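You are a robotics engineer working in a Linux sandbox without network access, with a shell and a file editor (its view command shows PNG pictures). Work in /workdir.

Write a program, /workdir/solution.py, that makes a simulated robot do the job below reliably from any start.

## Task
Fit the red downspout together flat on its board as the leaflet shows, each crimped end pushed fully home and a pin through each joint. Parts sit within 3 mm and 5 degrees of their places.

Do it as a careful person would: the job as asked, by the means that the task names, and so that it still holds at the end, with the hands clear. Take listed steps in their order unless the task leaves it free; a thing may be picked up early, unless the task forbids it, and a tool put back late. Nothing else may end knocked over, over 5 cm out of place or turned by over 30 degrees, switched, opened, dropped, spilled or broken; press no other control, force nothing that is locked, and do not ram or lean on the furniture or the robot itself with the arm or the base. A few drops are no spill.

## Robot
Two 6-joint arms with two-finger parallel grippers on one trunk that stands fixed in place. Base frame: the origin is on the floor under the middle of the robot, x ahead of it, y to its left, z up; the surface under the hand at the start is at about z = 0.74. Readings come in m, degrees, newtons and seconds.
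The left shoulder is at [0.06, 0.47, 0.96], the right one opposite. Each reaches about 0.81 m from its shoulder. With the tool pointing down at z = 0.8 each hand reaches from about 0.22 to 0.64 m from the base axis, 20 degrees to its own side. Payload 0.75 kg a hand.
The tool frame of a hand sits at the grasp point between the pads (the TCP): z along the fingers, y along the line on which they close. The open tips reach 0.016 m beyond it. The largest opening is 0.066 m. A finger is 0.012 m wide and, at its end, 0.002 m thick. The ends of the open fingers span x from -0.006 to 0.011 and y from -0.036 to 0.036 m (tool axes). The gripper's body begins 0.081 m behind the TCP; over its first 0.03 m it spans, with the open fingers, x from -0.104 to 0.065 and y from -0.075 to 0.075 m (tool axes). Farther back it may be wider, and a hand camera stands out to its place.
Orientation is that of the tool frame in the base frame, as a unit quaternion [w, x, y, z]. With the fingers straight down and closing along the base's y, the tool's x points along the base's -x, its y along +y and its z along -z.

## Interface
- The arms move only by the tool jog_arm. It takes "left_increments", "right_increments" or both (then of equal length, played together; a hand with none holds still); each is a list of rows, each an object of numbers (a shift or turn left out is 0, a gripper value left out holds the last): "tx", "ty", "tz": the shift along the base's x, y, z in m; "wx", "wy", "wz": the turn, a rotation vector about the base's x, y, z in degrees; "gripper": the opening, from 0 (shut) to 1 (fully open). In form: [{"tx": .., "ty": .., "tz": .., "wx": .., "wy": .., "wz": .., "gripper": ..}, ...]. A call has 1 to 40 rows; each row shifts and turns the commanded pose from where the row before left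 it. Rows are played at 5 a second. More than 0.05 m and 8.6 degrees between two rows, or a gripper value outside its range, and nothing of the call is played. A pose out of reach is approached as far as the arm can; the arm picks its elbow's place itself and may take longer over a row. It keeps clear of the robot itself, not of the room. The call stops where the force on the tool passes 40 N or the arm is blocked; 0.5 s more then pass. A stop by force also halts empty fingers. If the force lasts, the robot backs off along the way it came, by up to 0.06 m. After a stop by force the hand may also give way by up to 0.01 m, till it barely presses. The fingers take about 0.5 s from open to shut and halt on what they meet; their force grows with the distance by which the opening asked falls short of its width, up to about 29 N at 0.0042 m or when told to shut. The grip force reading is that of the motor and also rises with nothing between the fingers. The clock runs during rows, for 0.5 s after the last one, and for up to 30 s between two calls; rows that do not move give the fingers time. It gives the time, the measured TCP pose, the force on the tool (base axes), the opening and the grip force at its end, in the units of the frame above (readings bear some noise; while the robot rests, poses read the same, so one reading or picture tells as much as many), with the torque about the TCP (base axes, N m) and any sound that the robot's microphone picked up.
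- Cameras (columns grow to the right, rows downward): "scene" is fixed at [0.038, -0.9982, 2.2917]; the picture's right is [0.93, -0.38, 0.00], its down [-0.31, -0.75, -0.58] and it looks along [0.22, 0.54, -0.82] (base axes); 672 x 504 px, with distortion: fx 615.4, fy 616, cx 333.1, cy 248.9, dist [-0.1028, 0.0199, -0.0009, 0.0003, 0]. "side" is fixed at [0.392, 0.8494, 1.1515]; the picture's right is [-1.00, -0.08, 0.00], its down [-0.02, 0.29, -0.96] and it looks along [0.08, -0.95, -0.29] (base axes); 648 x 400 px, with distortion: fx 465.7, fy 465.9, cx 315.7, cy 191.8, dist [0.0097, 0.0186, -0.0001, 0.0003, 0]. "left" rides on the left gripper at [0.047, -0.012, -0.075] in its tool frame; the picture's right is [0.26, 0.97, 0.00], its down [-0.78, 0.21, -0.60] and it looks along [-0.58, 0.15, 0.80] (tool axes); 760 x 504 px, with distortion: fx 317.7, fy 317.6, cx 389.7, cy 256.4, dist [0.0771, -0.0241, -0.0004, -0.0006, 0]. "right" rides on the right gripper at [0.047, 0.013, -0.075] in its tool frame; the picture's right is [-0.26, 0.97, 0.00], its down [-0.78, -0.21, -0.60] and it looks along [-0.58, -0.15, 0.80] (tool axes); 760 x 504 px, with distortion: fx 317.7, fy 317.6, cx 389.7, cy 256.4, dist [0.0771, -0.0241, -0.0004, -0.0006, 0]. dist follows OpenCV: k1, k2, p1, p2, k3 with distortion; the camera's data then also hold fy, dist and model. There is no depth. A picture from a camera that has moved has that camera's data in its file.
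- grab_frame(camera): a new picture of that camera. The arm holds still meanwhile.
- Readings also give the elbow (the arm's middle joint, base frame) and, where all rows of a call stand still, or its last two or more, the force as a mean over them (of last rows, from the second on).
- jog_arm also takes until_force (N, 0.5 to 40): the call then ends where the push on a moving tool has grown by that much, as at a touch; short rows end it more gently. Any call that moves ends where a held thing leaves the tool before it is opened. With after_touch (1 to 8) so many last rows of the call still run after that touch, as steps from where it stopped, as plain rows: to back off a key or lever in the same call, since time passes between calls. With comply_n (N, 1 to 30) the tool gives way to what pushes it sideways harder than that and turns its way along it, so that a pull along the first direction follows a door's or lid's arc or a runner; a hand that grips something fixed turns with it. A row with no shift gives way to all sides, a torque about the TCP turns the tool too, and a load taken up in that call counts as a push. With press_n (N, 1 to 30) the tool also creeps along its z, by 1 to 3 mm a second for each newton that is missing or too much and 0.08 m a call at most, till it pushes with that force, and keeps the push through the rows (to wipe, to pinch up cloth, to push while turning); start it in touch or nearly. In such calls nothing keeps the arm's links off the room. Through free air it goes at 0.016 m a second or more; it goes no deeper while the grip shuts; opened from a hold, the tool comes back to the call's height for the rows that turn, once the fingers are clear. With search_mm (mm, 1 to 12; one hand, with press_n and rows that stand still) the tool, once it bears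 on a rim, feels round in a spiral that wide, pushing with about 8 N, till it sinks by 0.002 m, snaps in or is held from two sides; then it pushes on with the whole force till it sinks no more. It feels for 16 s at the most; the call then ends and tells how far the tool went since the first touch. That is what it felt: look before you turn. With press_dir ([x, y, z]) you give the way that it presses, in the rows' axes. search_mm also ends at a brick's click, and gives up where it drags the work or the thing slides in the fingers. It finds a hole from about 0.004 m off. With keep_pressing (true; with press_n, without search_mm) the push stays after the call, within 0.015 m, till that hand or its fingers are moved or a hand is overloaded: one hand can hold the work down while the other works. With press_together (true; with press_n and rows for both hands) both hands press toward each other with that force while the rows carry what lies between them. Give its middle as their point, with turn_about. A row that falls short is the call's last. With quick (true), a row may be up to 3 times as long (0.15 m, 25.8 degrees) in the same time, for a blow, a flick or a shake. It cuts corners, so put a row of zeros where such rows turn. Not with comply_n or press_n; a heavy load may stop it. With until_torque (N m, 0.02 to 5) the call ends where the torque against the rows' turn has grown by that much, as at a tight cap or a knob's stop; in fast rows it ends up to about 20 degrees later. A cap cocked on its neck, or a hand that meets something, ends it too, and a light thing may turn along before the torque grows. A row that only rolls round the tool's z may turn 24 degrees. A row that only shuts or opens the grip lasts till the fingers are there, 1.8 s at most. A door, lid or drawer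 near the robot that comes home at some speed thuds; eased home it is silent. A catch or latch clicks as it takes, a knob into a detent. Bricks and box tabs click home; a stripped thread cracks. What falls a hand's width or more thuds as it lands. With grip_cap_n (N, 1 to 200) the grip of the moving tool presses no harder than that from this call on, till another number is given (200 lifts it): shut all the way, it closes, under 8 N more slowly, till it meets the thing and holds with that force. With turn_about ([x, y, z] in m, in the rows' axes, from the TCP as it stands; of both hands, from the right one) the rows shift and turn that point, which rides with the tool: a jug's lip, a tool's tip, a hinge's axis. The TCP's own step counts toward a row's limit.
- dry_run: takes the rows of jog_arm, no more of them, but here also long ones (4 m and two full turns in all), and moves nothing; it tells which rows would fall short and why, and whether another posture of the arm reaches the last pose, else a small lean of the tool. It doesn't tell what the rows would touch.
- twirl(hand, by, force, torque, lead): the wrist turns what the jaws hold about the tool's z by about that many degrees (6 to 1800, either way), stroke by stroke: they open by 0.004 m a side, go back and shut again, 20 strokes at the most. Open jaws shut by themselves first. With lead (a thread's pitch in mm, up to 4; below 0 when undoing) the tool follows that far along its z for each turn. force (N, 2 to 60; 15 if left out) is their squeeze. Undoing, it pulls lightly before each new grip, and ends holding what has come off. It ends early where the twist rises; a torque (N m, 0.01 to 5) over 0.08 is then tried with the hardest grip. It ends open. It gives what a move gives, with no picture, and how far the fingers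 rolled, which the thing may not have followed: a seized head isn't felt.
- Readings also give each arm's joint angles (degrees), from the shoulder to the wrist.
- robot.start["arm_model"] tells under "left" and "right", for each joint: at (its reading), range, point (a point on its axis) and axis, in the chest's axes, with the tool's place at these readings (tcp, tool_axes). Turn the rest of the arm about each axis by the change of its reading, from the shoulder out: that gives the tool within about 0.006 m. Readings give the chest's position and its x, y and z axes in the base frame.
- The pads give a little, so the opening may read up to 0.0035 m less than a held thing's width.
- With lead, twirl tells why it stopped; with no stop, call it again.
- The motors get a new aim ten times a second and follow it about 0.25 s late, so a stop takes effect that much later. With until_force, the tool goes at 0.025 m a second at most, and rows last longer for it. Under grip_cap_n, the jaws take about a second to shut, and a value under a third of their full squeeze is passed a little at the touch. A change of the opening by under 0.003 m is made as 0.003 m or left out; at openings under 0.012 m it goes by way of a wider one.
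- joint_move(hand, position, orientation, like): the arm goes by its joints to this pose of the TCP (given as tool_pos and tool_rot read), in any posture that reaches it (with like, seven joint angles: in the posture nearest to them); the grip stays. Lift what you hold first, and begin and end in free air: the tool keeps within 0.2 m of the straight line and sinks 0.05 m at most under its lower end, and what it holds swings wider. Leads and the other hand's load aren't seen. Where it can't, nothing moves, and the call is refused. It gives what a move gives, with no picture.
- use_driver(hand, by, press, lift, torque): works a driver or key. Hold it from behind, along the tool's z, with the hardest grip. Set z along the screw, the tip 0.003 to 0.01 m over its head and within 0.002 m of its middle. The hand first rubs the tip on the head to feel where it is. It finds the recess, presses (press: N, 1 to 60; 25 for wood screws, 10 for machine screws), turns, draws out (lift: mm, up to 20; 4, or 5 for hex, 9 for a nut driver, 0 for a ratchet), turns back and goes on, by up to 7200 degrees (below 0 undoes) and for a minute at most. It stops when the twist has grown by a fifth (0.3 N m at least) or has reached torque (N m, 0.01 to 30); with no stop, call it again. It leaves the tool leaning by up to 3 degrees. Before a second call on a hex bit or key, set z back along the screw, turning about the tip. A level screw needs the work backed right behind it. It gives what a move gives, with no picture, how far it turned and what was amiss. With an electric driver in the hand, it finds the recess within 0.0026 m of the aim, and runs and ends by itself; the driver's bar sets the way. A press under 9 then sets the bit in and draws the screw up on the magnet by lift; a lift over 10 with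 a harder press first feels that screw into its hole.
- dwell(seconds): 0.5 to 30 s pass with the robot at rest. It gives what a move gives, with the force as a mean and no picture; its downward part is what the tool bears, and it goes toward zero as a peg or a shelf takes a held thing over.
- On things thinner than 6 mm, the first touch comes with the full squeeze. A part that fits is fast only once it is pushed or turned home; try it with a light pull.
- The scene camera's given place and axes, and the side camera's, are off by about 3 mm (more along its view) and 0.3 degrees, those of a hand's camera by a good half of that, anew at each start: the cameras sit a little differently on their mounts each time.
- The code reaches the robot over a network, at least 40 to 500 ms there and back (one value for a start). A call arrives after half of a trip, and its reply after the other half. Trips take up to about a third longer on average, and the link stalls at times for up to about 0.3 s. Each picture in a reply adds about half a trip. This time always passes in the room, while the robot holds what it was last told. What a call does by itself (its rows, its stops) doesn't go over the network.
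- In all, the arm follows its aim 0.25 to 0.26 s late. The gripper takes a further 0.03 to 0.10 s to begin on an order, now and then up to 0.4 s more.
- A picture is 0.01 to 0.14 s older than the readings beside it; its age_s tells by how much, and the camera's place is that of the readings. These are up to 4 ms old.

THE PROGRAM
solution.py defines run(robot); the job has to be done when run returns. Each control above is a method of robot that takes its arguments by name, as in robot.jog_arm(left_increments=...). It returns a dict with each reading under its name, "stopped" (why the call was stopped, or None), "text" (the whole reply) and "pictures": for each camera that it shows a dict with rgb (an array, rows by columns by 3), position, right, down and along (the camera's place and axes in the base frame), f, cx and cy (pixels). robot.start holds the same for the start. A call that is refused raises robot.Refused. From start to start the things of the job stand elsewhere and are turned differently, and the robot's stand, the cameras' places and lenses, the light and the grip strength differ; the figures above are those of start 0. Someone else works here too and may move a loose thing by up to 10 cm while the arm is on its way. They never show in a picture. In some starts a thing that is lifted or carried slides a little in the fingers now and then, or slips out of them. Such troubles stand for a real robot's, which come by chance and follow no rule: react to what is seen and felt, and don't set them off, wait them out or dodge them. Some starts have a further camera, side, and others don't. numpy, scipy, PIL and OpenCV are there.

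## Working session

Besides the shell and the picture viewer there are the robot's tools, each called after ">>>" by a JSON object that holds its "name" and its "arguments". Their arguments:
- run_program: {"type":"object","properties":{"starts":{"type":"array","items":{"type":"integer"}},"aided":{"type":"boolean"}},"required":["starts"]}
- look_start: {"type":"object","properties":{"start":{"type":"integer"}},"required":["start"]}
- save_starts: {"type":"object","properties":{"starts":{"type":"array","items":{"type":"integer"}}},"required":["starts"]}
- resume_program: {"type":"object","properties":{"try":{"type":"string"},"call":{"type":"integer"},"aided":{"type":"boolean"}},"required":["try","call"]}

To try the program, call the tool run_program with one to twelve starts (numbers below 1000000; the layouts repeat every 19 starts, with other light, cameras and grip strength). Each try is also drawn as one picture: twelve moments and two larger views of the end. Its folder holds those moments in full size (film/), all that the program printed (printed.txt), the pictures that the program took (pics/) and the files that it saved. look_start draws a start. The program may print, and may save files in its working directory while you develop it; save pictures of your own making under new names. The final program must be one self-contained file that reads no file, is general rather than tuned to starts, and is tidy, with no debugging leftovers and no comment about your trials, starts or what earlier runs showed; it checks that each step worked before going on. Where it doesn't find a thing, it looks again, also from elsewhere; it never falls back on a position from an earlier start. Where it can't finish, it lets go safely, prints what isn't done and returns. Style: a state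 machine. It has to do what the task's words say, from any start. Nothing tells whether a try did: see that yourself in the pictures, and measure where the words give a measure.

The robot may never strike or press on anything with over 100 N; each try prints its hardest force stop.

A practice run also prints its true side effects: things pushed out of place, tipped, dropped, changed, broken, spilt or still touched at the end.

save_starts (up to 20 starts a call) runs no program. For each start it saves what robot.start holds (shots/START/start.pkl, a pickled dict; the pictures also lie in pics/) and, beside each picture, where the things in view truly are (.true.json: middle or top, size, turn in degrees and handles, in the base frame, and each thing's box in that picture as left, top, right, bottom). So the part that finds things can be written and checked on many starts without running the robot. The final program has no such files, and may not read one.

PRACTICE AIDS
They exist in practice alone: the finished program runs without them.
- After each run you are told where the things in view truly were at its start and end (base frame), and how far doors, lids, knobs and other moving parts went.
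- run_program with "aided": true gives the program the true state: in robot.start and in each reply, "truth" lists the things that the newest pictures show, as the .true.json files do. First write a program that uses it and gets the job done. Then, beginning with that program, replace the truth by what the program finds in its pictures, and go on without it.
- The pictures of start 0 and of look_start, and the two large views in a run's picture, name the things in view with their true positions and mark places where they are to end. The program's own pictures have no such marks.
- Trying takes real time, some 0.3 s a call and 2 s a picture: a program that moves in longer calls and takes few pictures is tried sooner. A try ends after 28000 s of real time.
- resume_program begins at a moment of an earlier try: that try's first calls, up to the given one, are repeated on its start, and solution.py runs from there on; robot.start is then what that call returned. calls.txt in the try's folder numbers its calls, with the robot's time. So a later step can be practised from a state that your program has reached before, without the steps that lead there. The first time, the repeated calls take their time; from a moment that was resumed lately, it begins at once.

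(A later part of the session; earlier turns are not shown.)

>>> {"name": "run_program", "arguments": {"starts": [154,157,159,160,161,162,163,166,167,170], "aided": true}}

```text
start 154: the program ran to its end; ended at 1601 s after 722 calls; force stops 0; side effects: none; picture: runs/045_start154/film.png
truly, at the start (base frame, m): red elbow middle [0.396, 0.441, 0.792], turned 169.0 degrees; short red pipe middle [0.512, -0.007, 0.792], turned 83.0 degrees; red elbow middle [0.584, 0.443, 0.792], turned -15.0 degrees; long red pipe middle [0.635, 0.061, 0.792], turned -90.0 degrees; red elbow middle [0.599, -0.26, 0.792], turned -90.0 degrees; medium red pipe middle [0.412, -0.19, 0.792], turned -61.0 degrees; sheet pin middle [0.549, 0.27, 0.758], turned -166.0 degrees; sheet pin middle [0.46, 0.122, 0.758], turned 168.0 degrees; sheet pin middle [0.408, 0.264, 0.758], turned -172.0 degrees; sheet pin middle [0.454, 0.288, 0.758], turned -133.0 degrees; sheet pin middle [0.556, 0.134, 0.758], turned 63.0 degrees; downspout kit board middle [0.5, 0.1, 0.755], turned -90.0 degrees
truly, at the end (base frame, m): red elbow middle [0.468, 0.3, 0.792], turned -91.0 degrees; short red pipe middle [0.545, 0.251, 0.792], turned -16.0 degrees; red elbow middle [0.618, 0.192, 0.792], turned -16.0 degrees; long red pipe middle [0.64, 0.054, 0.792], turned -91.0 degrees; red elbow middle [0.601, -0.082, 0.792], turned -92.0 degrees; medium red pipe middle [0.501, -0.131, 0.792], turned -167.0 degrees; sheet pin middle [0.641, 0.138, 0.838], turned 93.0 degrees; sheet pin middle [0.513, 0.26, 0.838], turned 53.0 degrees; sheet pin middle [0.579, 0.241, 0.838], turned -87.0 degrees; sheet pin middle [0.637, -0.032, 0.838], turned 124.0 degrees; sheet pin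 middle [0.554, -0.118, 0.838], turned 164.0 degrees
  !! TROUBLE 51 a pin is not where it was
Done: all five joints are pushed home and pinned; the parts lie within 1.9 mm of their places.
TRUE seams [-0.3 -0.7  0. ] [ 0.  -0.8  0. ] [-0.3 -0.8  0. ] [ 0.9  0.3 -1. ] [0.6 0.2 0. ]

start 157: the program ran to its end; ended at 1636 s after 694 calls; force stops 0; side effects: none; picture: runs/045_start157/film.png
truly, at the start (base frame, m): red elbow middle [0.384, 0.283, 0.792], turned 143.0 degrees; short red pipe middle [0.492, -0.141, 0.792], turned -108.0 degrees; red elbow middle [0.584, 0.293, 0.792], turned -15.0 degrees; long red pipe middle [0.635, -0.089, 0.792], turned -90.0 degrees; red elbow middle [0.599, -0.41, 0.792], turned -90.0 degrees; medium red pipe middle [0.454, -0.368, 0.792], turned -61.0 degrees; sheet pin middle [0.497, 0.138, 0.758], turned -32.0 degrees; sheet pin middle [0.458, 0.122, 0.758], turned 96.0 degrees; sheet pin middle [0.573, -0.005, 0.758], turned 11.0 degrees; sheet pin middle [0.498, 0.043, 0.758], turned -113.0 degrees; sheet pin middle [0.397, 0.08, 0.758], turned -178.0 degrees; downspout kit board middle [0.5, -0.05, 0.755], turned -90.0 degrees
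truly, at the end (base frame, m): red elbow middle [0.46, 0.152, 0.792], turned -90.0 degrees; short red pipe middle [0.539, 0.105, 0.792], turned -14.0 degrees; red elbow middle [0.613, 0.049, 0.792], turned -14.0 degrees; long red pipe middle [0.64, -0.089, 0.792], turned -89.0 degrees; red elbow middle [0.607, -0.227, 0.792], turned -89.0 degrees; medium red pipe middle [0.51, -0.281, 0.792], turned -164.0 degrees; sheet pin middle [0.642, -0.176, 0.838], turned 125.0 degrees; sheet pin middle [0.639, -0.005, 0.838], turned -64.0 degrees; sheet pin middle [0.563, -0.266, 0.838], turned 78.0 degrees; sheet pin middle [0.573, 0.096, 0.838], turned 24.0 degrees; sheet pin middle [0.506, 0.113, 0.838], turned 52.0 degrees
  !! TROUBLE 51 a pin is not where it was
Done: all five joints are pushed home and pinned; the parts lie within 2.4 mm of their places.
TRUE seams [ 0.6 -0.5  0. ] [-1.1 -0.6  0. ] [ 0.6 -0.7  1. ] [1.  0.4 0. ] [0.3 0.1 0. ]

start 159: the program ran to its end; ended at 1546 s after 618 calls; force stops 0; side effects: none; picture: runs/045_start159/film.png
truly, at the start (base frame, m): red elbow middle [0.335, 0.325, 0.792], turned -145.0 degrees; short red pipe middle [0.423, 0.068, 0.792], turned -36.0 degrees; red elbow middle [0.533, 0.344, 0.792], turned -15.0 degrees; long red pipe middle [0.585, -0.039, 0.792], turned -90.0 degrees; red elbow middle [0.549, -0.36, 0.792], turned -90.0 degrees; medium red pipe middle [0.382, -0.315, 0.792], turned 96.0 degrees; sheet pin middle [0.535, 0.123, 0.758], turned -48.0 degrees; sheet pin middle [0.412, -0.049, 0.758], turned 12.0 degrees; sheet pin middle [0.571, -0.162, 0.758], turned 81.0 degrees; sheet pin middle [0.373, -0.061, 0.758], turned 140.0 degrees; sheet pin middle [0.38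, -0.019, 0.758], turned -171.0 degrees; downspout kit board middle [0.45, 0.0, 0.755], turned -90.0 degrees
truly, at the end (base frame, m): red elbow middle [0.412, 0.202, 0.792], turned -89.0 degrees; short red pipe middle [0.492, 0.156, 0.792], turned -14.0 degrees; red elbow middle [0.567, 0.099, 0.792], turned -15.0 degrees; long red pipe middle [0.592, -0.04, 0.792], turned -89.0 degrees; red elbow middle [0.558, -0.176, 0.792], turned -90.0 degrees; medium red pipe middle [0.46, -0.229, 0.792], turned -165.0 degrees; sheet pin middle [0.527, 0.147, 0.838], turned 134.0 degrees; sheet pin middle [0.513, -0.215, 0.838], turned 91.0 degrees; sheet pin middle [0.594, -0.126, 0.838], turned 96.0 degrees; sheet pin middle [0.459, 0.164, 0.838], turned 172.0 degrees; sheet pin middle [0.592, 0.044, 0.838], turned 28.0 degrees
  !! TROUBLE 51 a pin is not where it was
Done: all five joints are pushed home and pinned; the parts lie within 1.7 mm of their places.
TRUE seams [ 1.2 -1.8  1. ] [ 0.8 -0.2 -1. ] [ 0.9 -0.2  0. ] [-0.4  0.6 -1. ] [0.5 0.7 0. ]

start 160: the program ran to its end; ended at 2171 s after 923 calls; force stops 0; side effects: none; picture: runs/045_start160/film.png
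truly, at the start (base frame, m): red elbow middle [0.407, 0.292, 0.792], turned -19.0 degrees; short red pipe middle [0.461, -0.189, 0.792], turned 103.0 degrees; red elbow middle [0.584, 0.293, 0.792], turned -15.0 degrees; long red pipe middle [0.635, -0.089, 0.792], turned -90.0 degrees; red elbow middle [0.599, -0.41, 0.792], turned -90.0 degrees; medium red pipe middle [0.358, -0.433, 0.792], turned 122.0 degrees; sheet pin middle [0.568, -0.009, 0.758], turned -173.0 degrees; sheet pin middle [0.56, -0.1, 0.758], turned 101.0 degrees; sheet pin middle [0.385, -0.055, 0.758], turned -6.0 degrees; sheet pin middle [0.534, 0.121, 0.758], turned -165.0 degrees; sheet pin middle [0.421, -0.044, 0.758], turned 113.0 degrees; downspout adapter middle [0.59, -0.885, 0.761], turned -90.0 degrees; leaf basket middle [0.585, -0.975, 0.776], turned 90.0 degrees; downspout kit board middle [0.5, -0.05, 0.755], turned -90.0 degrees; folded crew t-shirt middle [0.699, -0.664, 0.769], turned -89.0 degrees
truly, at the end (base frame, m): red elbow middle [0.468, 0.154, 0.792], turned -91.0 degrees; short red pipe middle [0.546, 0.105, 0.792], turned -16.0 degrees; red elbow middle [0.619, 0.046, 0.792], turned -16.0 degrees; long red pipe middle [0.642, -0.092, 0.792], turned -91.0 degrees; red elbow middle [0.604, -0.228, 0.792], turned -91.0 degrees; medium red pipe middle [0.505, -0.278, 0.792], turned -167.0 degrees; sheet pin middle [0.514, 0.115, 0.838], turned 149.0 degrees; sheet pin middle [0.557, -0.265, 0.838], turned 159.0 degrees; sheet pin middle [0.64, -0.178, 0.838], turned 53.0 degrees; sheet pin middle [0.643, -0.008, 0.838], turned -12.0 degrees; sheet pin middle [0.581, 0.095, 0.838], turned 110.0 degrees
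  !! TROUBLE 86 the second elbow is not where it was
  !! TROUBLE 597 the right hand was stopped: stopped in row 26 (right hand): the held thing left the tool; the commanded pose is now the measured one
Done: all five joints are pushed home and pinned; the parts lie within 1.0 mm of their places.
TRUE seams [-0.3  0.3  0. ] [ 0.  -0.8  0. ] [ 0.6 -0.5  0. ] [0.2 0.2 0. ] [ 0.3  0.7 -1. ]

start 161: the program ran to its end; ended at 1584 s after 604 calls; force stops 0; side effects: none; picture: runs/045_start161/film.png
truly, at the start (base frame, m): red elbow middle [0.346, 0.36, 0.792], turned -90.0 degrees; short red pipe middle [0.302, 0.247, 0.792], turned -175.0 degrees; red elbow middle [0.533, 0.344, 0.792], turned -15.0 degrees; long red pipe middle [0.585, -0.039, 0.792], turned -90.0 degrees; red elbow middle [0.549, -0.36, 0.792], turned -90.0 degrees; medium red pipe middle [0.385, -0.401, 0.792], turned 87.0 degrees; sheet pin middle [0.41, 0.256, 0.758], turned -44.0 degrees; sheet pin middle [0.45, 0.147, 0.758], turned 61.0 degrees; sheet pin middle [0.349, -0.167, 0.758], turned 157.0 degrees; sheet pin middle [0.343, -0.033, 0.758], turned -144.0 degrees; sheet pin middle [0.411, 0.062, 0.758], turned -178.0 degrees; downspout kit board middle [0.45, 0.0, 0.755], turned -90.0 degrees
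truly, at the end (base frame, m): red elbow middle [0.418, 0.202, 0.792], turned -92.0 degrees; short red pipe middle [0.495, 0.153, 0.792], turned -17.0 degrees; red elbow middle [0.568, 0.094, 0.792], turned -16.0 degrees; long red pipe middle [0.59, -0.045, 0.792], turned -91.0 degrees; red elbow middle [0.551, -0.18, 0.792], turned -91.0 degrees; medium red pipe middle [0.451, -0.232, 0.792], turned -165.0 degrees; sheet pin middle [0.593, 0.039, 0.838], turned 102.0 degrees; sheet pin middle [0.588, -0.131, 0.838], turned 127.0 degrees; sheet pin middle [0.529, 0.142, 0.838], turned -126.0 degrees; sheet pin middle [0.463, 0.163, 0.838], turned -138.0 degrees; sheet pin middle [0.504, -0.218, 0.838], turned 49.0 degrees
Done: all five joints are pushed home and pinned; the parts lie within 2.1 mm of their places.
TRUE seams [ 0.7 -0.7  0. ] [ 0.  -0.4  1. ] [0.1 0.8 0. ] [-0.7 -0.8  0. ] [ 1.8 -0.   1. ]

start 162: the program ran to its end; ended at 1311 s after 577 calls; force stops 0; side effects: none; picture: runs/045_start162/film.png
truly, at the start (base frame, m): red elbow middle [0.396, 0.31, 0.792], turned -90.0 degrees; short red pipe middle [0.531, -0.015, 0.792], turned -29.0 degrees; red elbow middle [0.584, 0.293, 0.792], turned -15.0 degrees; long red pipe middle [0.635, -0.089, 0.792], turned -90.0 degrees; red elbow middle [0.599, -0.41, 0.792], turned -90.0 degrees; medium red pipe middle [0.395, -0.402, 0.792], turned -100.0 degrees; sheet pin middle [0.419, 0.154, 0.758], turned 36.0 degrees; sheet pin middle [0.475, 0.169, 0.758], turned 151.0 degrees; sheet pin middle [0.384, 0.008, 0.758], turned 70.0 degrees; sheet pin middle [0.579, -0.134, 0.758], turned 175.0 degrees; sheet pin middle [0.405, -0.129, 0.758], turned -88.0 degrees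; downspout kit board middle [0.5, -0.05, 0.755], turned -90.0 degrees
truly, at the end (base frame, m): red elbow middle [0.463, 0.156, 0.792], turned -90.0 degrees; short red pipe middle [0.542, 0.109, 0.792], turned -15.0 degrees; red elbow middle [0.616, 0.052, 0.792], turned -15.0 degrees; long red pipe middle [0.64, -0.087, 0.792], turned -91.0 degrees; red elbow middle [0.603, -0.222, 0.792], turned -91.0 degrees; medium red pipe middle [0.504, -0.275, 0.792], turned -165.0 degrees; sheet pin middle [0.64, -0.173, 0.838], turned 74.0 degrees; sheet pin middle [0.641, -0.003, 0.838], turned 105.0 degrees; sheet pin middle [0.577, 0.099, 0.838], turned 120.0 degrees; sheet pin middle [0.556, -0.26, 0.838], turned 90.0 degrees; sheet pin middle [0.509, 0.118, 0.838], turned -117.0 degrees
Done: all five joints are pushed home and pinned; the parts lie within 1.2 mm of their places.
TRUE seams [ 1.2  0.6 -1. ] [-0.2 -0.1  0. ] [0.6 0.1 0. ] [-0.8  1.2  0. ] [1.  1.2 1. ]

start 163: the program ran to its end; ended at 1526 s after 661 calls; force stops 0; side effects: none; picture: runs/045_start163/film.png
truly, at the start (base frame, m): red elbow middle [0.346, 0.41, 0.792], turned -90.0 degrees; short red pipe middle [0.346, 0.181, 0.792], turned 65.0 degrees; red elbow middle [0.534, 0.393, 0.792], turned -15.0 degrees; long red pipe middle [0.585, 0.011, 0.792], turned -90.0 degrees; red elbow middle [0.549, -0.31, 0.792], turned -90.0 degrees; medium red pipe middle [0.392, -0.313, 0.792], turned 165.0 degrees; sheet pin middle [0.467, 0.017, 0.758], turned -152.0 degrees; sheet pin middle [0.368, -0.085, 0.758], turned 12.0 degrees; sheet pin middle [0.396, 0.025, 0.758], turned 27.0 degrees; sheet pin middle [0.495, -0.02, 0.758], turned -140.0 degrees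; sheet pin middle [0.513, 0.162, 0.758], turned -8.0 degrees; downspout kit board middle [0.45, 0.05, 0.755], turned -90.0 degrees
truly, at the end (base frame, m): red elbow middle [0.416, 0.254, 0.792], turned -92.0 degrees; short red pipe middle [0.493, 0.205, 0.792], turned -16.0 degrees; red elbow middle [0.566, 0.147, 0.792], turned -16.0 degrees; long red pipe middle [0.588, 0.008, 0.792], turned -91.0 degrees; red elbow middle [0.548, -0.127, 0.792], turned -92.0 degrees; medium red pipe middle [0.449, -0.176, 0.792], turned -167.0 degrees; sheet pin middle [0.59, 0.093, 0.838], turned 123.0 degrees; sheet pin middle [0.502, -0.164, 0.838], turned 97.0 degrees; sheet pin middle [0.46, 0.214, 0.838], turned -32.0 degrees; sheet pin middle [0.528, 0.195, 0.838], turned 120.0 degrees; sheet pin middle [0.585, -0.078, 0.838], turned 52.0 degrees
  !! TROUBLE 385 the left hand does not reach there
Done: all five joints are pushed home and pinned; the parts lie within 2.1 mm of their places.
TRUE seams [ 0.7 -0.7  0. ] [-0.2  0.2  0. ] [ 0.1 -0.1  1. ] [-0.1 -0.7 -1. ] [-0.4  0.4  0. ]

start 166: the program ran to its end; ended at 1405 s after 639 calls; force stops 0; side effects: none; picture: runs/045_start166/film.png
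truly, at the start (base frame, m): red elbow middle [0.396, 0.36, 0.792], turned -90.0 degrees; short red pipe middle [0.495, 0.046, 0.792], turned 171.0 degrees; red elbow middle [0.584, 0.343, 0.792], turned -15.0 degrees; long red pipe middle [0.635, -0.039, 0.792], turned -90.0 degrees; red elbow middle [0.599, -0.36, 0.792], turned -90.0 degrees; medium red pipe middle [0.369, -0.365, 0.792], turned 8.0 degrees; sheet pin middle [0.5, -0.056, 0.758], turned 78.0 degrees; sheet pin middle [0.387, 0.246, 0.758], turned -140.0 degrees; sheet pin middle [0.426, 0.169, 0.758], turned -5.0 degrees; sheet pin middle [0.403, -0.01, 0.758], turned 0.0 degrees; sheet pin middle [0.515, -0.111, 0.758], turned 6.0 degrees; downspout kit board middle [0.5, 0.0, 0.755], turned -90.0 degrees
truly, at the end (base frame, m): red elbow middle [0.466, 0.203, 0.792], turned -90.0 degrees; short red pipe middle [0.545, 0.156, 0.792], turned -15.0 degrees; red elbow middle [0.619, 0.098, 0.792], turned -15.0 degrees; long red pipe middle [0.643, -0.04, 0.792], turned -90.0 degrees; red elbow middle [0.606, -0.176, 0.792], turned -90.0 degrees; medium red pipe middle [0.508, -0.227, 0.792], turned -165.0 degrees; sheet pin middle [0.512, 0.165, 0.838], turned 88.0 degrees; sheet pin middle [0.644, 0.044, 0.838], turned -166.0 degrees; sheet pin middle [0.579, 0.146, 0.838], turned 8.0 degrees; sheet pin middle [0.643, -0.126, 0.838], turned 75.0 degrees; sheet pin middle [0.561, -0.213, 0.838], turned -140.0 degrees
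Done: all five joints are pushed home and pinned; the parts lie within 1.1 mm of their places.
TRUE seams [ 0.1 -1.1  0. ] [ 0.1 -1.1  0. ] [0.6 0.1 0. ] [-0.4 -1.2  0. ] [ 0.  -1.2  0. ]

start 167: the program ran to its end; ended at 2334 s after 894 calls; force stops 0; side effects: none; picture: runs/045_start167/film.png
truly, at the start (base frame, m): red elbow middle [0.396, 0.26, 0.792], turned -90.0 degrees; short red pipe middle [0.485, -0.169, 0.792], turned -5.0 degrees; red elbow middle [0.584, 0.243, 0.792], turned -15.0 degrees; long red pipe middle [0.635, -0.139, 0.792], turned -90.0 degrees; red elbow middle [0.599, -0.46, 0.792], turned -90.0 degrees; medium red pipe middle [0.452, -0.383, 0.792], turned 177.0 degrees; sheet pin middle [0.491, 0.139, 0.758], turned 86.0 degrees; sheet pin middle [0.396, -0.02, 0.758], turned -163.0 degrees; sheet pin middle [0.478, -0.056, 0.758], turned -135.0 degrees; sheet pin middle [0.534, 0.045, 0.758], turned -115.0 degrees; sheet pin middle [0.56, -0.015, 0.758], turned 75.0 degrees; downspout kit board middle [0.5, -0.1, 0.755], turned -90.0 degrees
truly, at the end (base frame, m): red elbow middle [0.466, 0.101, 0.792], turned -90.0 degrees; short red pipe middle [0.545, 0.054, 0.792], turned -15.0 degrees; red elbow middle [0.618, -0.003, 0.792], turned -16.0 degrees; long red pipe middle [0.639, -0.142, 0.792], turned -92.0 degrees; red elbow middle [0.598, -0.277, 0.792], turned -92.0 degrees; medium red pipe middle [0.498, -0.326, 0.792], turned -166.0 degrees; sheet pin middle [0.58, 0.045, 0.838], turned -19.0 degrees; sheet pin middle [0.512, 0.063, 0.838], turned 166.0 degrees; sheet pin middle [0.636, -0.228, 0.838], turned 169.0 degrees; sheet pin middle [0.642, -0.058, 0.838], turned 82.0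 degrees; sheet pin middle [0.585, 0.003, 0.759], turned 52.0 degrees; downspout kit board middle [0.5, -0.1, 0.755], turned -90.0 degrees; orange crew t-shirt middle [0.833, -0.403, 0.784], its own corners (two of the hem, then the upper outer ends) [[0.927, -0.395, 0.743], [0.823, -0.422, 0.742], [0.914, -0.274, 0.752], [0.902, -0.462, 0.741]], the middle of its top edge [0.723, -0.371, 0.744], 12% lying open; downspout leaflet middle [0.865, 0.053, 0.873], turned -84.0 degrees
  !! TROUBLE 52 a part is not where it was
  !! TROUBLE 257 a pin is not where it was
  !! TROUBLE 343 a pin is not where it was
  !! TROUBLE 690 the hole in the short pipe is out of reach
  !! TROUBLE 786 no way was found to go on
  !! TROUBLE 840 no way was found to go on
  !! TROUBLE 893 no way was found to go on
TRUE seams [ 0.8  0.1 -1. ] [-0.5  0.8 -1. ] [0.6 0.1 0. ] [-0.1 -0.5  0. ] [ 0.6 -1.1  1. ]

start 170: the program ran to its end; ended at 1847 s after 787 calls; force stops 0; side effects: none; picture: runs/045_start170/film.png
truly, at the start (base frame, m): red elbow middle [0.339, 0.246, 0.792], turned 115.0 degrees; short red pipe middle [0.456, -0.103, 0.792], turned 96.0 degrees; red elbow middle [0.534, 0.243, 0.792], turned -15.0 degrees; long red pipe middle [0.585, -0.139, 0.792], turned -90.0 degrees; red elbow middle [0.549, -0.46, 0.792], turned -90.0 degrees; medium red pipe middle [0.377, -0.385, 0.792], turned 154.0 degrees; sheet pin middle [0.444, 0.025, 0.758], turned 43.0 degrees; sheet pin middle [0.426, -0.217, 0.758], turned -134.0 degrees; sheet pin middle [0.524, -0.198, 0.758], turned 87.0 degrees; sheet pin middle [0.421, -0.014, 0.758], turned 176.0 degrees; sheet pin middle [0.529, -0.024, 0.758], turned -148.0 degrees; downspout kit board middle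 [0.45, -0.1, 0.755], turned -90.0 degrees
truly, at the end (base frame, m): red elbow middle [0.414, 0.104, 0.792], turned -90.0 degrees; short red pipe middle [0.492, 0.056, 0.792], turned -15.0 degrees; red elbow middle [0.566, -0.001, 0.792], turned -15.0 degrees; long red pipe middle [0.589, -0.14, 0.792], turned -91.0 degrees; red elbow middle [0.552, -0.276, 0.792], turned -90.0 degrees; medium red pipe middle [0.453, -0.328, 0.792], turned -166.0 degrees; sheet pin middle [0.59, -0.055, 0.838], turned -162.0 degrees; sheet pin middle [0.527, 0.047, 0.838], turned 40.0 degrees; sheet pin middle [0.46, 0.065, 0.838], turned 71.0 degrees; sheet pin middle [0.505, -0.315, 0.838], turned 101.0 degrees; sheet pin middle [0.588, -0.226, 0.838], turned -11.0 degrees
  !! TROUBLE 70 the pin is not properly between the fingers
Done: all five joints are pushed home and pinned; the parts lie within 1.7 mm of their places.
TRUE seams [ 1.2 -0.4 -1. ] [-0.2 -0.1  0. ] [-0.1 -1.1  0. ] [-0.4  0.   1. ] [ 1.2  0.7 -1. ]
```

```bash
cd /workdir; grep -n -v "^     seen\|^       slide\|^     held" runs/045_start167/trace.txt | cut -c1-260 | tail -60
```

```text
100:494 [2321s] MEASURE 
102:     seam C L [38.4  1.6 -0.2] gap 38.4
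103:500 [2334s] PUSH C right lean-35 tw0 tilt0 w57/66 lift0.0 cost3.3 [  0.641  -0.252 268.588]->[  0.64   -0.214 268.744]
107:519 [2416s] MEASURE 
109:     seam C L [-0.1  1.2  0. ] gap 0.1
110:525 [2433s] CARRY M right lean0 tw0 tilt0 w57/66 lift0.028 cost0.1 [  0.526  -0.387 176.877]->[  0.531  -0.321 193.358]
113:538 [2480s] MEASURE 
115:     seam M C [37.8 -2.4 -0.6] gap 37.8
116:544 [2497s] PUSH M right lean0 tw0 tilt0 w57/66 lift0.0 cost0.1 [  0.533  -0.318 192.729]->[   0.57    -0.312 -166.671]
120:564 [2587s] MEASURE 
122:     seam M C [ 0.   0.2 -0.4] gap 0.0
123:570 [2602s] MEASURE 
125:     seam C L [ 0.2  1.5 -0.8] gap 0.1
126:576 [2621s] PIN C right lean35 tw0 [  0.466  -0.072 321.   ]
129:       sink 596 True tip [26.7  0.  29. ] aim [-0.4 -0.3] [-0.1 -0.6  4.4] [0.1 0.  2.4] [-0.4 -0.6 -0.1] [0.4 0.4 0.2] [1.3 0.1 0.4] [-1.  -0.4 -8.4] [ -0.8  -0.9 -14.9] [  0.5  -0.4 -14.5]
130:     standing [[1]]
131:600 [2741s] MEASURE 
133:     seam A L [ 0.1  0.3 -0. ] gap 0.2
134:607 [2763s] PIN L right lean35 tw0 [  0.54   -0.075 339.   ]
137:       sink 627 True tip [26.6  0.  28.8] aim [0.5 0.1] [-0.7  0.2  3.2] [-0.1  0.1  2.2] [-0.2  0.3 -2.3] [-0.5  0.8 -3.3] [  0.8  -0.3 -11.2] [  2.    1.3 -14.4]
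138:     standing [[1]]
139:631 [2883s] MEASURE 
141:     seam S A [0.2 0.9 0.3] gap 0.0
142:638 [2908s] PIN A left lean35 tw0 [  0.518   0.149 261.   ]
145:       sink 657 True tip [26.4  0.  28.8] aim [ 0.  -0.8] [ 0.1 -0.1  4.3] [-0.1  0.   3.5] [-0.2 -0.2  0.9] [-0.   0.2 -0.9] [-0.6 -0.1 -9. ] [  1.2  -0.6 -13.1] [  2.2  -2.2 -13. ]
146:     standing [[1]]
147:661 [3015s] MEASURE 
149:     seam B S [ 2.4  0.6 -1.4] gap 1.7
150:668 [3035s] PUSH B left lean12 tw0 tilt0 w57/66 lift0.0 cost3.1 [  0.433   0.168 -90.288]->[  0.437   0.17  -91.7  ]
154:678 [3102s] MEASURE 
156:     seam B S [ 0.6  0.3 -0.1] gap 0.3
157:684 [3128s] PIN S left lean35 tw0 [  0.399   0.017 327.   ]
160:  !! TROUBLE 690 the hole in the short pipe is out of reach
161:690 [3160s] RECOVER 
162:697 [3205s] SURVEY 
163:     standing [[1, 1, 1], [1, 1, 1], [1, 1, 1, 1]]
164:  located True B[ 0.4  1.2 -0. ] S[ 0.9 -0.9 -0.3] A[-1.7 -1.7  2.3] L[-2.8  0.2 -0.1] C[ 2.5  1.1 -1. ] M[-0.6  0.7 -0.6] p[   8.5    0.5 -179.8] p[-1.7 -0.1 -0.8]
165:746 [3395s] MEASURE 
167:     seam B S [ 0.5 -0.1 -0.5] gap 0.3
168:752 [3429s] PIN S left lean42 tw0 [  0.399   0.011 330.   ]
171:       sink 775 True tip [22.  -0.  29.9] aim [-0.3  0.8] [ 0.2 -0.6  3.7] [-0.9 -0.6  0.5] [ 0.2 -0.1 -1.9] [-0.4  0.3 -9.1] [  0.1  -1.  -13.1]
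172:     standing [[1]]
173:779 [3557s] MEASURE 
175:     seam M C [ 0.8 -0.2  0.1] gap 0.0
176:  !! TROUBLE 786 no way was found to go on
177:786 [3585s] RECOVER 
178:786 [3585s] SURVEY 
179:     standing [[1, 1, 1], [1, 1], [1, 1, 1, 1], [1, 1, 1, 1, 1, 1, 1]]
180:  located True B[0.7 0.  0.8] S[ 0.7 -1.1  0.5] A[-1.8 -1.9  2.8] L[-3.3  1.6 -0.5] C[ 1.6  1.6 -0.8] M[-0.8  1.  -0.7] p[-0.5 -0.7 -0.8]
181:834 [3767s] MEASURE 
183:     seam M C [ 1.2 -0.2 -0.1] gap 0.0
184:  !! TROUBLE 840 no way was found to go on
185:840 [3798s] RECOVER 
186:840 [3798s] SURVEY 
187:     standing [[1, 1, 1], [1, 1, 1, 1], [1, 1, 1, 1], [1, 1, 1, 1, 1, 1, 1]]
188:  located True B[ 0.7 -0.   0.7] S[ 0.6 -1.1  0.4] A[ 1.9 -0.2 -0.6] L[ 0.8  1.7 -0.7] C[ 2.9  1.5 -1.7] M[-0.5  1.1 -0.7] p[-0.5 -0.7 -0.8]
189:887 [3972s] MEASURE 
191:     seam M C [ 0.2 -0.1  0.5] gap 0.0
192:  !! TROUBLE 893 no way was found to go on
193:TRUE seams [ 0.8  0.1 -1. ] [-0.5  0.8 -1. ] [0.6 0.1 0. ] [-0.1 -0.5  0. ] [ 0.6 -1.1  1. ]
```

```bash
cd /workdir; for r in runs/045_*; do echo $r; grep -h "skew\|^     true\|STRAIGHTEN" $r/trace.txt | cut -c1-215 | sed 's/L \[.*\] kinks/kinks/; s/lean.*cost/c/'; done
```

```text
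runs/045_start154
     skew 1.3 4.5 A[-0.8 -0.2  1.1] S[-1.4 -1.7  1.2] B[-2.7 -3.5  1.3] C[-0.4 -0.  -0.3] M[-0.7  1.1 -0.7] kinks [-1.1 -0.2 -0.1 -0.3 -0.4]
     true         A[-0.7  0.3  0.8] S[-1.1 -1.2  1.1] B[-2.3 -2.5  1. ] C[-0.9 -0.3 -0.6] M[-1.7  1.  -0.9] kinks [-0.8 -0.3  0.2 -0.6 -0.2] tilts [0, 0, 0, 0, 0]
683 [2874s] STRAIGHTEN B left c2.0 [  0.431   0.359 269.895]->[  0.436   0.363 268.563]
     skew 1.9 0.4 A[-0.1  0.1  0.1] S[ 0.  -0.  -0.1] B[-0.4  0.2 -0.1] C[-0.3  0.3 -0.3] M[-0.6  1.8 -1.1] kinks [-0.1  0.2 -0.1 -0.3 -0.8]
     true         A[ 0.4  0.1 -0.1] S[0.9 0.3 0. ] B[ 0.9  0.6 -0. ] C[-0.8  0.  -0.5] M[-1.5  1.3 -0.7] kinks [ 0.1 -0.1  0.  -0.5 -0.2] tilts [0, 0, 0, 0, 0]
runs/045_start157
     skew 3.5 3.3 A[ 0.9 -0.1 -1.2] S[ 2.4  1.2 -0.5] B[ 2.6  2.  -0.7] C[-1.2  0.4 -1. ] M[-1.8  3.  -1.6] kinks [ 1.2 -0.7  0.2 -1.  -0.6]
     true         A[ 0.9  0.6 -0.6] S[ 1.9  1.3 -0.3] B[ 2.4  2.8 -1.3] C[-0.7  0.2 -0.8] M[-1.5  2.3 -1.3] kinks [ 0.6 -0.3  1.  -0.8 -0.4] tilts [0, 0, 0, 0, 0]
655 [2904s] STRAIGHTEN M right c0.1 [  0.575  -0.264 194.305]->[  0.576  -0.266 195.916]
     skew 0.6 2.4 A[ 0.6  0.3 -0.7] S[ 1.8  1.  -0.3] B[ 1.8  1.6 -0.5] C[ 0.4 -0.4  0.3] M[ 0.3  0.  -0.6] kinks [ 0.7 -0.5  0.2  0.3 -1. ]
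     true         A[ 0.3  0.6 -0.2] S[ 0.9  0.9 -0.1] B[ 1.2  2.  -1. ] C[ 0.4 -0.9  0.2] M[ 0.5 -1.1  0. ] kinks [ 0.2 -0.1  1.   0.2 -0.2] tilts [0, 0, 0, 0, 0]
runs/045_start159
     skew 0.8 1.7 A[ 0.6  0.8 -0.8] S[1.  1.4 0.6] B[-0.   0.4  1. ] C[-0.2 -0.3 -0.2] M[-0.7  0.5 -0.6] kinks [ 0.8 -1.3 -0.4 -0.2 -0.3]
     true         A[ 0.8  1.2 -0.9] S[1.  2.2 0.3] B[0.1 2.1 0.3] C[-0.5  0.2 -0.6] M[-1.3  1.1 -0.7] kinks [ 0.9 -1.1 -0.  -0.6 -0.1] tilts [0, 0, 0, 0, 0]
runs/045_start160
     skew 8.5 2.4 A[-0.5  0.6  0.7] S[-1.7 -0.1  0.4] B[-2.3 -0.5  0.2] C[-3.1  1.1 -2.7] M[-6.1  6.  -2.9] kinks [-0.7  0.2  0.2 -2.7 -0.2]
     true         A[ 0.1  0.3 -0. ] S[-0.5  0.4  0.1] B[-1.4  0.7  0.1] C[-3.4  1.2 -2.9] M[-6.9  5.8 -2.7] kinks [ 0.  -0.1 -0.  -2.9  0.2] tilts [0, 1, 0, 0, 0]
815 [3490s] STRAIGHTEN M right c0.1 [  0.583  -0.25  192.96 ]->[  0.589  -0.253 195.829]
     skew 1.6 5.2 A[-1.   0.1  1.2] S[-3.  -1.4  1.3] B[-4.2 -3.   1.1] C[ 0.2 -0.6  0.1] M[-1.4  0.7 -1.5] kinks [-1.2 -0.   0.2  0.1 -1.6]
     true         A[-0.7  0.5  0.9] S[-2.2 -0.5  1. ] B[-3.8 -1.6  1. ] C[ 0.  -0.3 -0.1] M[-1.   0.8 -1. ] kinks [-0.9 -0.1 -0.  -0.1 -1. ] tilts [0, 0, 0, 0, 0]
850 [3642s] STRAIGHTEN B left c2.0 [  0.433   0.222 271.042]->[  0.438   0.226 269.939]
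     skew 2.9 3.5 A[ 0.8  0.3 -1. ] S[ 1.5  1.7 -1.1] B[ 1.6  3.1 -0.5] C[-0.6  0.2 -0.5] M[-1.9  2.2 -1.5] kinks [ 1.   0.1 -0.6 -0.5 -1. ]
     true         A[ 0.3  0.1 -0.2] S[ 0.3  0.6 -0.1] B[-0.3  0.7  0.1] C[ 0.1 -0.2 -0. ] M[-0.9  0.9 -1. ] kinks [ 0.2 -0.1 -0.2 -0.  -1. ] tilts [0, 0, 0, 0, 0]
888 [3806s] STRAIGHTEN M right c0.1 [  0.584  -0.253 193.903]->[  0.586  -0.254 195.435]
     skew 0.9 1.0 A[-0.  -0.3  0. ] S[-0.2  0.1 -0.9] B[-0.4  0.9  0.1] C[-0.1 -0.2 -0.1] M[-0.9  0.4 -0.6] kinks [-0.   0.9 -1.  -0.1 -0.5]
     true         A[ 0.3  0.2 -0.3] S[ 0.4  0.8 -0.3] B[-0.1  1.3 -0. ] C[ 0.  -0.2  0.1] M[-0.5  0.7 -0.8] kinks [ 0.3 -0.  -0.2  0.1 -0.9] tilts [0, 0, 0, 0, 0]
runs/045_start161
     skew 5.1 4.5 A[-0.8  0.1  1.1] S[-2.  -1.1  0.5] B[-3.6 -2.6  1.9] C[-2.1  0.4 -1.8] M[-3.8  3.4 -1.5] kinks [-1.1  0.6 -1.4 -1.8  0.3]
     true         A[-0.7  0.3  0.8] S[-1.4 -0.8  0.9] B[-3.3 -2.9  2. ] C[-1.4  0.4 -1.5] M[-3.   3.2 -1.1] kinks [-0.8 -0.1 -1.1 -1.5  0.4] tilts [0, 0, 0, 0, 0]
527 [2549s] STRAIGHTEN M right c0.1 [  0.517  -0.217 192.108]->[  0.52   -0.219 193.634]
     skew 2.5 7.6 A[-1.6  0.   2.1] S[-3.7 -2.3  1.2] B[-5.8 -4.8  2.6] C[ 0.1 -0.8  0.1] M[-0.2 -2.5  1.2] kinks [-2.1  0.9 -1.4  0.1  1. ]
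     true         A[-1.5  0.2  1.5] S[-2.9 -1.8  1.4] B[-5.3 -4.7  2.5] C[-0.1 -0.4  0.1] M[-0.6 -2.3  1.4] kinks [-1.5  0.1 -1.1  0.1  1.3] tilts [0, 0, 0, 0, 0]
563 [2676s] STRAIGHTEN B left c2.1 [  0.38    0.259 270.482]->[  0.388   0.265 267.885]
     skew 2.1 2.0 A[-0.7  0.1  1. ] S[-1.7 -0.3 -1.1] B[-1.9  0.5  0.3] C[ 0.4 -0.1  0.4] M[ 0.3 -2.1  1.4] kinks [-1.   2.1 -1.4  0.4  1. ]
     true         A[-0.6  0.3  0.5] S[-0.8  0.4 -0.6] B[-0.8  1.  -0.5] C[-0.1 -0.1  0.1] M[-0.5 -2.   1.4] kinks [-0.5  1.1 -0.1  0.1  1.3] tilts [0, 0, 0, 0, 0]
runs/045_start162
     skew 1.2 1.0 A[ 0.   0.1 -0. ] S[-0.1  0.1  0.1] B[-0.9 -0.3  0.8] C[-0.6  0.2 -0.5] M[-1.1 -0.5  0.8] kinks [ 0.  -0.1 -0.7 -0.5  1.3]
     true         A[-0.4  0.4  0.5] S[-1.2 -0.   0.5] B[-2.1 -0.8  0.6] C[-0.2  0.3 -0.5] M[-0.8 -0.6  0.8] kinks [-0.5 -0.  -0.1 -0.5  1.3] tilts [0, 0, 0, 0, 0]
runs/045_start163
     skew 1.0 5.4 A[-0.7 -0.3  0.9] S[-1.6 -1.7  1.5] B[-3.5 -4.1  2. ] C[ 0.2 -0.9  0.2] M[ 0.1 -0.7 -0.3] kinks [-0.9 -0.6 -0.4  0.2 -0.6]
     true         A[-0.4  0.3  0.9] S[-1.2 -1.1  1.2] B[-2.8 -2.6  1.2] C[-1.  -0.4 -0.6] M[-1.4  0.8 -0.8] kinks [-0.9 -0.3  0.  -0.6 -0.2] tilts [0, 0, 0, 0, 0]
590 [2579s] STRAIGHTEN B left c2.0 [  0.377   0.314 270.296]->[  0.383   0.319 268.328]
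     skew 0.4 3.6 A[-0.5  1.1  0.6] S[-2.1  1.5 -1.6] B[-2.3  2.7  0.4] C[ 0.1 -0.2  0.1] M[-0.   0.3 -0.6] kinks [-0.6  2.3 -2.   0.1 -0.7]
     true         A[-0.3  0.8  0.2] S[-1.3  1.9 -1.9] B[-1.3  4.1 -0.6] C[-0.9  0.1 -0.6] M[-1.2  1.3 -0.7] kinks [-0.2  2.  -1.2 -0.6 -0.2] tilts [0, 0, 0, 0, 0]
625 [2713s] STRAIGHTEN B left c2.1 [  0.38    0.321 268.657]->[  0.383   0.319 268.271]
     skew 0.4 2.1 A[-0.6 -0.1  0.7] S[-1.3 -1.1  0.7] B[-1.6 -1.4 -0.2] C[ 0.3 -0.4  0.2] M[ 0.  -0.1 -0.4] kinks [-0.7  0.   0.9  0.2 -0.6]
     true         A[-0.  -0.   0.3] S[-0.5 -0.6  0.5] B[-0.4 -0.4 -0.7] C[-0.8 -0.1 -0.4] M[-1.   0.8 -0.6] kinks [-0.3 -0.2  1.2 -0.4 -0.2] tilts [0, 0, 0, 0, 0]
runs/045_start166
     skew 1.6 7.4 A[-1.2 -0.   1.5] S[-2.3 -2.5  2.6] B[-4.4 -5.9  2.1] C[-0.4 -0.2 -0.4] M[-0.9  1.3 -1.1] kinks [-1.5 -1.1  0.5 -0.4 -0.7]
     true         A[-1.8  0.1  2.1] S[-3.4 -2.9  2.2] B[-5.5 -6.   2.1] C[-0.4 -0.2 -0.2] M[-0.6  0.4 -0.1] kinks [-2.1 -0.1  0.1 -0.2  0.1] tilts [0, 0, 0, 0, 0]
561 [2400s] STRAIGHTEN B left c2.0 [  0.419   0.261 272.4  ]->[  0.426   0.268 270.287]
     skew 0.5 3.8 A[-1.   0.1  1.3] S[-2.4 -1.  -0.1] B[-3.4 -1.7  1.3] C[-0.1 -0.  -0.1] M[-0.1  0.4 -0.3] kinks [-1.3  1.4 -1.5 -0.1 -0.2]
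     true         A[-0.8  0.6  0.9] S[-1.6 -0.2  0. ] B[-2.6 -0.7  1.1] C[-0.4  0.1 -0.2] M[-0.5  0.8 -0.1] kinks [-0.9  0.9 -1.1 -0.2  0.1] tilts [0, 0, 0, 0, 0]
596 [2520s] STRAIGHTEN B left c2.1 [  0.424   0.267 271.163]->[  0.429   0.27  269.828]
     skew 0.7 1.1 A[-0.3  0.   0.4] S[-0.7 -0.1 -0.6] B[-1.1  0.   0.6] C[-0.3  0.2 -0.2] M[-0.3  0.6 -0.2] kinks [-0.4  0.9 -1.1 -0.2  0. ]
     true         A[-0.1  0.3  0.2] S[-0.3  0.4  0.2] B[-0.9  0.1  0.3] C[-0.2  0.1 -0.2] M[-0.4  0.6  0.1] kinks [-0.2  0.1 -0.2 -0.2  0.3] tilts [0, 0, 0, 0, 0]
runs/045_start167
runs/045_start170
     skew 2.5 1.9 A[-0.2  0.8  0.2] S[-0.8  0.5  0.3] B[-1.9 -0.4  1.2] C[-0.9 -0.2 -0.7] M[-1.8  1.8 -1.4] kinks [-0.2 -0.1 -0.9 -0.7 -0.6]
     true         A[-0.2  1.1  0.1] S[-1.1  1.1  0.9] B[-2.5  0.1  1.1] C[-1.  -0.4 -0.9] M[-1.9  1.3 -0.7] kinks [-0.1 -0.8 -0.2 -0.9  0.1] tilts [0, 0, 0, 0, 0]
709 [3010s] STRAIGHTEN M right c0.1 [  0.52   -0.312 192.944]->[  0.521  -0.312 194.314]
     skew 2.1 3.6 A[-0.7  1.   0.9] S[-1.9  0.   0.6] B[-3.3 -1.4  1.5] C[ 0.7 -1.2  0.6] M[-0.1 -2.1  0.2] kinks [-0.9  0.3 -0.9  0.6 -0.5]
     true         A[-0.4  1.   0.4] S[-1.6  0.7  1.1] B[-3.2 -0.7  1.4] C[ 0.  -1.1  0.3] M[-0.9 -1.5 -0.4] kinks [-0.4 -0.8 -0.2  0.3 -0.7] tilts [0, 0, 0, 0, 0]
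750 [3173s] STRAIGHTEN B left c2.1 [  0.377   0.166 270.46 ]->[  0.382   0.169 268.914]
     skew 1.7 1.3 A[-0.2  0.3  0.3] S[-0.2 -0.3  0.5] B[-1.  -0.9  0.5] C[ 0.8 -1.   0.7] M[-0.4 -1.7 -0.2] kinks [-0.3 -0.2  0.1  0.7 -0.9]
     true         A[-0.2  0.3  0.6] S[-0.6 -0.7  0.8] B[-1.5 -1.6  0.8] C[ 1.  -1.   0.9] M[ 0.6 -2.1  0.1] kinks [-0.6 -0.2 -0.   0.9 -0.8] tilts [0, 0, 0, 0, 0]
```

```bash
cd /workdir; cut -c1-250 runs/045_start167/trace.txt | head -100 | grep -v "^       slide\|^     held"
```

```text
0 [0s] SURVEY 
  located True B[ 0.7  0.3 -0.1] S[ 0.5  0.6 -0.9] A[0.4 0.4 0.2] L[ 0.5  0.9 -0.1] C[0.8 1.4 0.4] M[-0.7 -0.2 -0.1] p[-0.7  0.3  1.2] p[1.  0.1 0.2] p[-1.1  0.3  0.2] p[ 1.7 -0.   1.2] p[1.  0.4 1.2]
48 [346s] CARRY p left lean0 tw0 tilt0 w13/28 lift0.028 cost0.1 [  0.502   0.138 177.   ]->[  0.514   0.15  260.   ]
     seen 52 p[-1.2  7.3  1.2] moved[0. 0. 0.]
  !! TROUBLE 52 a part is not where it was
52 [391s] RECOVER 
52 [391s] SURVEY 
  located True B[0.8 0.2 0.6] S[ 0.6  0.5 -0.9] A[ 0.4  0.5 -0.4] L[ 0.6  0.9 -0.1] C[0.9 1.4 0.3] M[-0.8 -0.2 -0. ] p[-1.4 -0.   1.2] p[0.1 0.2 1.2] p[ 1.1 -0.4  0.2] p[-0.6  0.8  0.2] p[ 1.5 -0.5  1.2]
101 [572s] CARRY p left lean-48 tw0 tilt-0 w13/28 lift0.028 cost2.8 [  0.572  -0.011 165.   ]->[  0.514  -0.025 100.   ]
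     seen 104 p[-0.7  0.6 -2.8] moved[-0.1 -0.2 -3. ]
     seen 116 p[-1.1 -1.1  1.2] moved[ 0.9 -0.4  2. ]
116 [652s] CARRY p left lean48 tw14 tilt-10 w13/28 lift0.028 cost6.3 [  0.533   0.038 336.   ]->[  0.539  -0.075 340.   ]
     seen 119 p[2.9 0.4 1.2] moved[1.4 0.8 0. ]
     seen 132 p[ 3.5 -0.2  1.2] moved[ 1.  -0.2 -1.1]
132 [737s] CARRY A left lean0 tw0 tilt0 w57/66 lift0.028 cost1.5 [  0.438   0.291 344.49 ]->[  0.497   0.305 360.   ]
     seen 136 A[-1.1 -0.9  0.6] moved[-1.4 -1.4  0.9]
     seen 150 A[ 1.  -0.3  0.1] moved[-0.  0. -0.]
150 [810s] CARRY p left lean0 tw0 tilt0 w13/28 lift0.028 cost0.1 [  0.503   0.145 177.   ]->[  0.514   0.15  260.   ]
     seen 153 p[-1.5 -0.2  1.2] moved[-0.2 -0.2  0. ]
     seen 165 p[-0.1 -0.1  1.2] moved[0.2 1.7 1. ]
165 [871s] CARRY A left lean25 tw0 tilt0 w57/66 lift0.028 cost1.2 [ 0.496  0.307 -0.097]->[  0.563   0.089 -15.288]
     seen 169 A[ 0.9 -0.4  0.2] moved[-0.  -0.1  0.1]
181 [948s] MEASURE 
     seen 189 A[ 0.9  0.6 -0.4] moved[ 0.  -0.  -0.1] L[ 0.4  0.4 -0.3] moved[-0.  0.  0.]
     seam A L [37.9  1.4  1. ] gap 37.9
189 [985s] PUSH A left lean35 tw0 tilt0 w57/66 lift0.0 cost5.2 [  0.564   0.089 -16.534]->[  0.562   0.05  344.502]
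     seen 192 A[ 1.6  1.  -0.9] moved[ 0.7  0.4 -0.5]
211 [1107s] MEASURE 
     seen 219 A[ 0.8  0.1 -0.7] moved[ 0.  0. -0.] L[-0.2  0.6 -0.9] moved[ 0. -0.  0.]
     seam A L [-0.1  0.7 -0.2] gap 0.0
219 [1146s] CARRY S right lean0 tw0 tilt0 w57/66 lift0.028 cost0.1 [  0.442  -0.165 353.952]->[  0.426  -0.119 320.   ]
     seen 221 S[ 0.3  0.3 -0.5] moved[-0.3 -0.2  0.4]
     seen 236 S[ 0.6 -0.4  0. ] moved[-0.  0. -0.]
236 [1217s] CARRY S left lean45 tw0 tilt0 w57/66 lift0.028 cost1.5 [  0.426  -0.117 -40.132]->[  0.456   0.079 -15.831]
     seen 239 S[ 0.3 -0.4  0.5] moved[-0.3 -0.   0.5]
249 [1311s] MEASURE 
     seen 255 S[ 0.4  0.1 -0.4] moved[-0.   0.1 -0.2] A[ 1.3 -0.3 -0.6] moved[ 0. -0.  0.]
     seam S A [38.3  6.3  3.8] gap 38.3
255 [1331s] PUSH S left lean25 tw0 tilt0 w57/66 lift0.0 cost0.6 [  0.459   0.078 -19.543]->[  0.495   0.067 -15.779]
     seen 257 S[ 0.6  0.2 -0.9] moved[ 0.2  0.1 -0.6]
  !! TROUBLE 257 a pin is not where it was
257 [1340s] RECOVER 
257 [1340s] SURVEY 
  located True B[ 0.6  0.3 -0.2] S[ 0.6  0.6 -1.2] A[ 1.3 -0.3 -0.2] L[ 0.2  1.  -0.3] C[0.9 1.4 0.3] M[-0.6 -0.2  0.1] p[0.3 0.2 1.2] p[  8.9  -0.4 177.2] p[  10.1    0.4 -179.8] p[1.  0.1 0.2] p[ 1.6 -0.6  1.2]
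304 [1507s] MEASURE 
     seen 310 S[ 0.6  0.5 -0.7] moved[ 0. -0.  0.] A[ 1.4 -0.1 -0.6] moved[-0.  0. -0.]
     seam S A [38.1  6.6  4.1] gap 38.1
310 [1540s] CARRY S left lean12 tw0 tilt0 w57/66 lift0.028 cost0.3 [  0.459   0.079 340.185]->[  0.365   0.1   360.   ]
     seen 312 S[ 0.5 -0.6 -0.1] moved[-0.1 -1.   0.5]
     seen 326 S[ 0.3 -0.5 -0.4] moved[ 0.  0. -0.]
326 [1605s] CARRY p left lean37 tw14 tilt20 w13/22 lift0.105 cost9.9 [  0.551   0.004 306.   ]->[  0.464  -0.075 320.   ]
     seen 329 p[3.3 1.3 0.2] moved[2.3 1.2 0. ]
     seen 339 p[3.5 0.2 1.2] moved[0.9 4.1 0.7]
339 [1659s] CARRY p right lean25 tw0 tilt-20 w13/28 lift0.028 cost3.8 [  0.574  -0.012 102.   ]->[ 0.489 -0.025 60.   ]
     seen 343 p[  9.4  21.2 -39.8] moved[0. 0. 0.]
  !! TROUBLE 343 a pin is not where it was
343 [1684s] RECOVER 
343 [1684s] SURVEY 
  located True B[ 0.5  0.4 -0.3] S[ 0.3 -0.3 -0.8] A[ 1.4 -0.  -0.2] L[ 0.5  1.2 -0.3] C[0.8 1.2 0.7] M[-0.7 -0.   0. ] p[0.3 0.2 1.2] p[  8.9  -0.4 177.2] p[ 1.1 -0.6  1.2] p[-1.2 -0.6 -0.8] p[ 1.6 -0.6  1.2]
392 [1872s] CARRY S left lean12 tw0 tilt0 w57/66 lift0.028 cost0.3 [  0.368   0.1   359.083]->[  0.457   0.078 344.593]
     seen 394 S[ 0.4 -0.8 -0.4] moved[ 0.1 -0.6  0.3]
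404 [1934s] MEASURE 
     seen 410 S[ 1.2 -0.1 -0.5] moved[-0.  0.  0.] A[ 1.6  0.  -0.5] moved[-0.  0.  0.]
     seam S A [37.6  0.6  0. ] gap 37.6
410 [1952s] PUSH S left lean12 tw0 tilt0 w57/66 lift0.0 cost0.6 [  0.459   0.077 -15.659]->[  0.496   0.067 344.385]
     seen 412 S[ 1.  -0.4 -0.3] moved[-0.2 -0.3  0.2]
431 [2062s] MEASURE 
     seen 437 S[ 1.5 -0.3 -0.3] moved[ 0.  -0.   0.1] A[ 0.8 -0.   0.3] moved[ 0.   0.  -0.1]
     seam S A [0.1 1.1 0.6] gap 0.0
437 [2084s] CARRY B left lean0 tw0 tilt0 w57/66 lift0.028 cost0.5 [  0.367   0.325 269.551]->[  0.395   0.181 268.533]
     seen 439 B[ 0.8 -0.8 -0. ] moved[ 0.3 -1.3  0.3]
449 [2133s] MEASURE 
     seen 455 B[ 1.1 -0.1  0.2] moved[ 0. -0.  0.] S[ 1.2 -0.5  0.1] moved[-0.  0.  0.]
     seam B S [37.1 -1.6 -0.1] gap 37.1
455 [2151s] PUSH B left lean12 tw0 tilt0 w57/66 lift0.0 cost2.1 [  0.397   0.181 -90.947]->[  0.432   0.169 -91.087]
     seen 457 B[ 1.2 -1.2  0. ] moved[ 0.  -1.1 -0.2]
473 [2245s] MEASURE 
     seen 479 B[0.6 0.5 0.1] moved[ 0.  -0.   0.1] S[ 1.2 -0.9 -0.4] moved[ 0.  0. -0.]
     seam B S [ 0.5  0.8 -0.5] gap 0.0
479 [2265s] CARRY C right lean0 tw0 tilt0 w57/66 lift0.028 cost0.5 [  0.64   -0.396 270.528]->[  0.64   -0.253 269.502]
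     seen 482 C[0.4 0.9 0.5] moved[-0.4 -0.3 -0.2]
494 [2321s] MEASURE 
```

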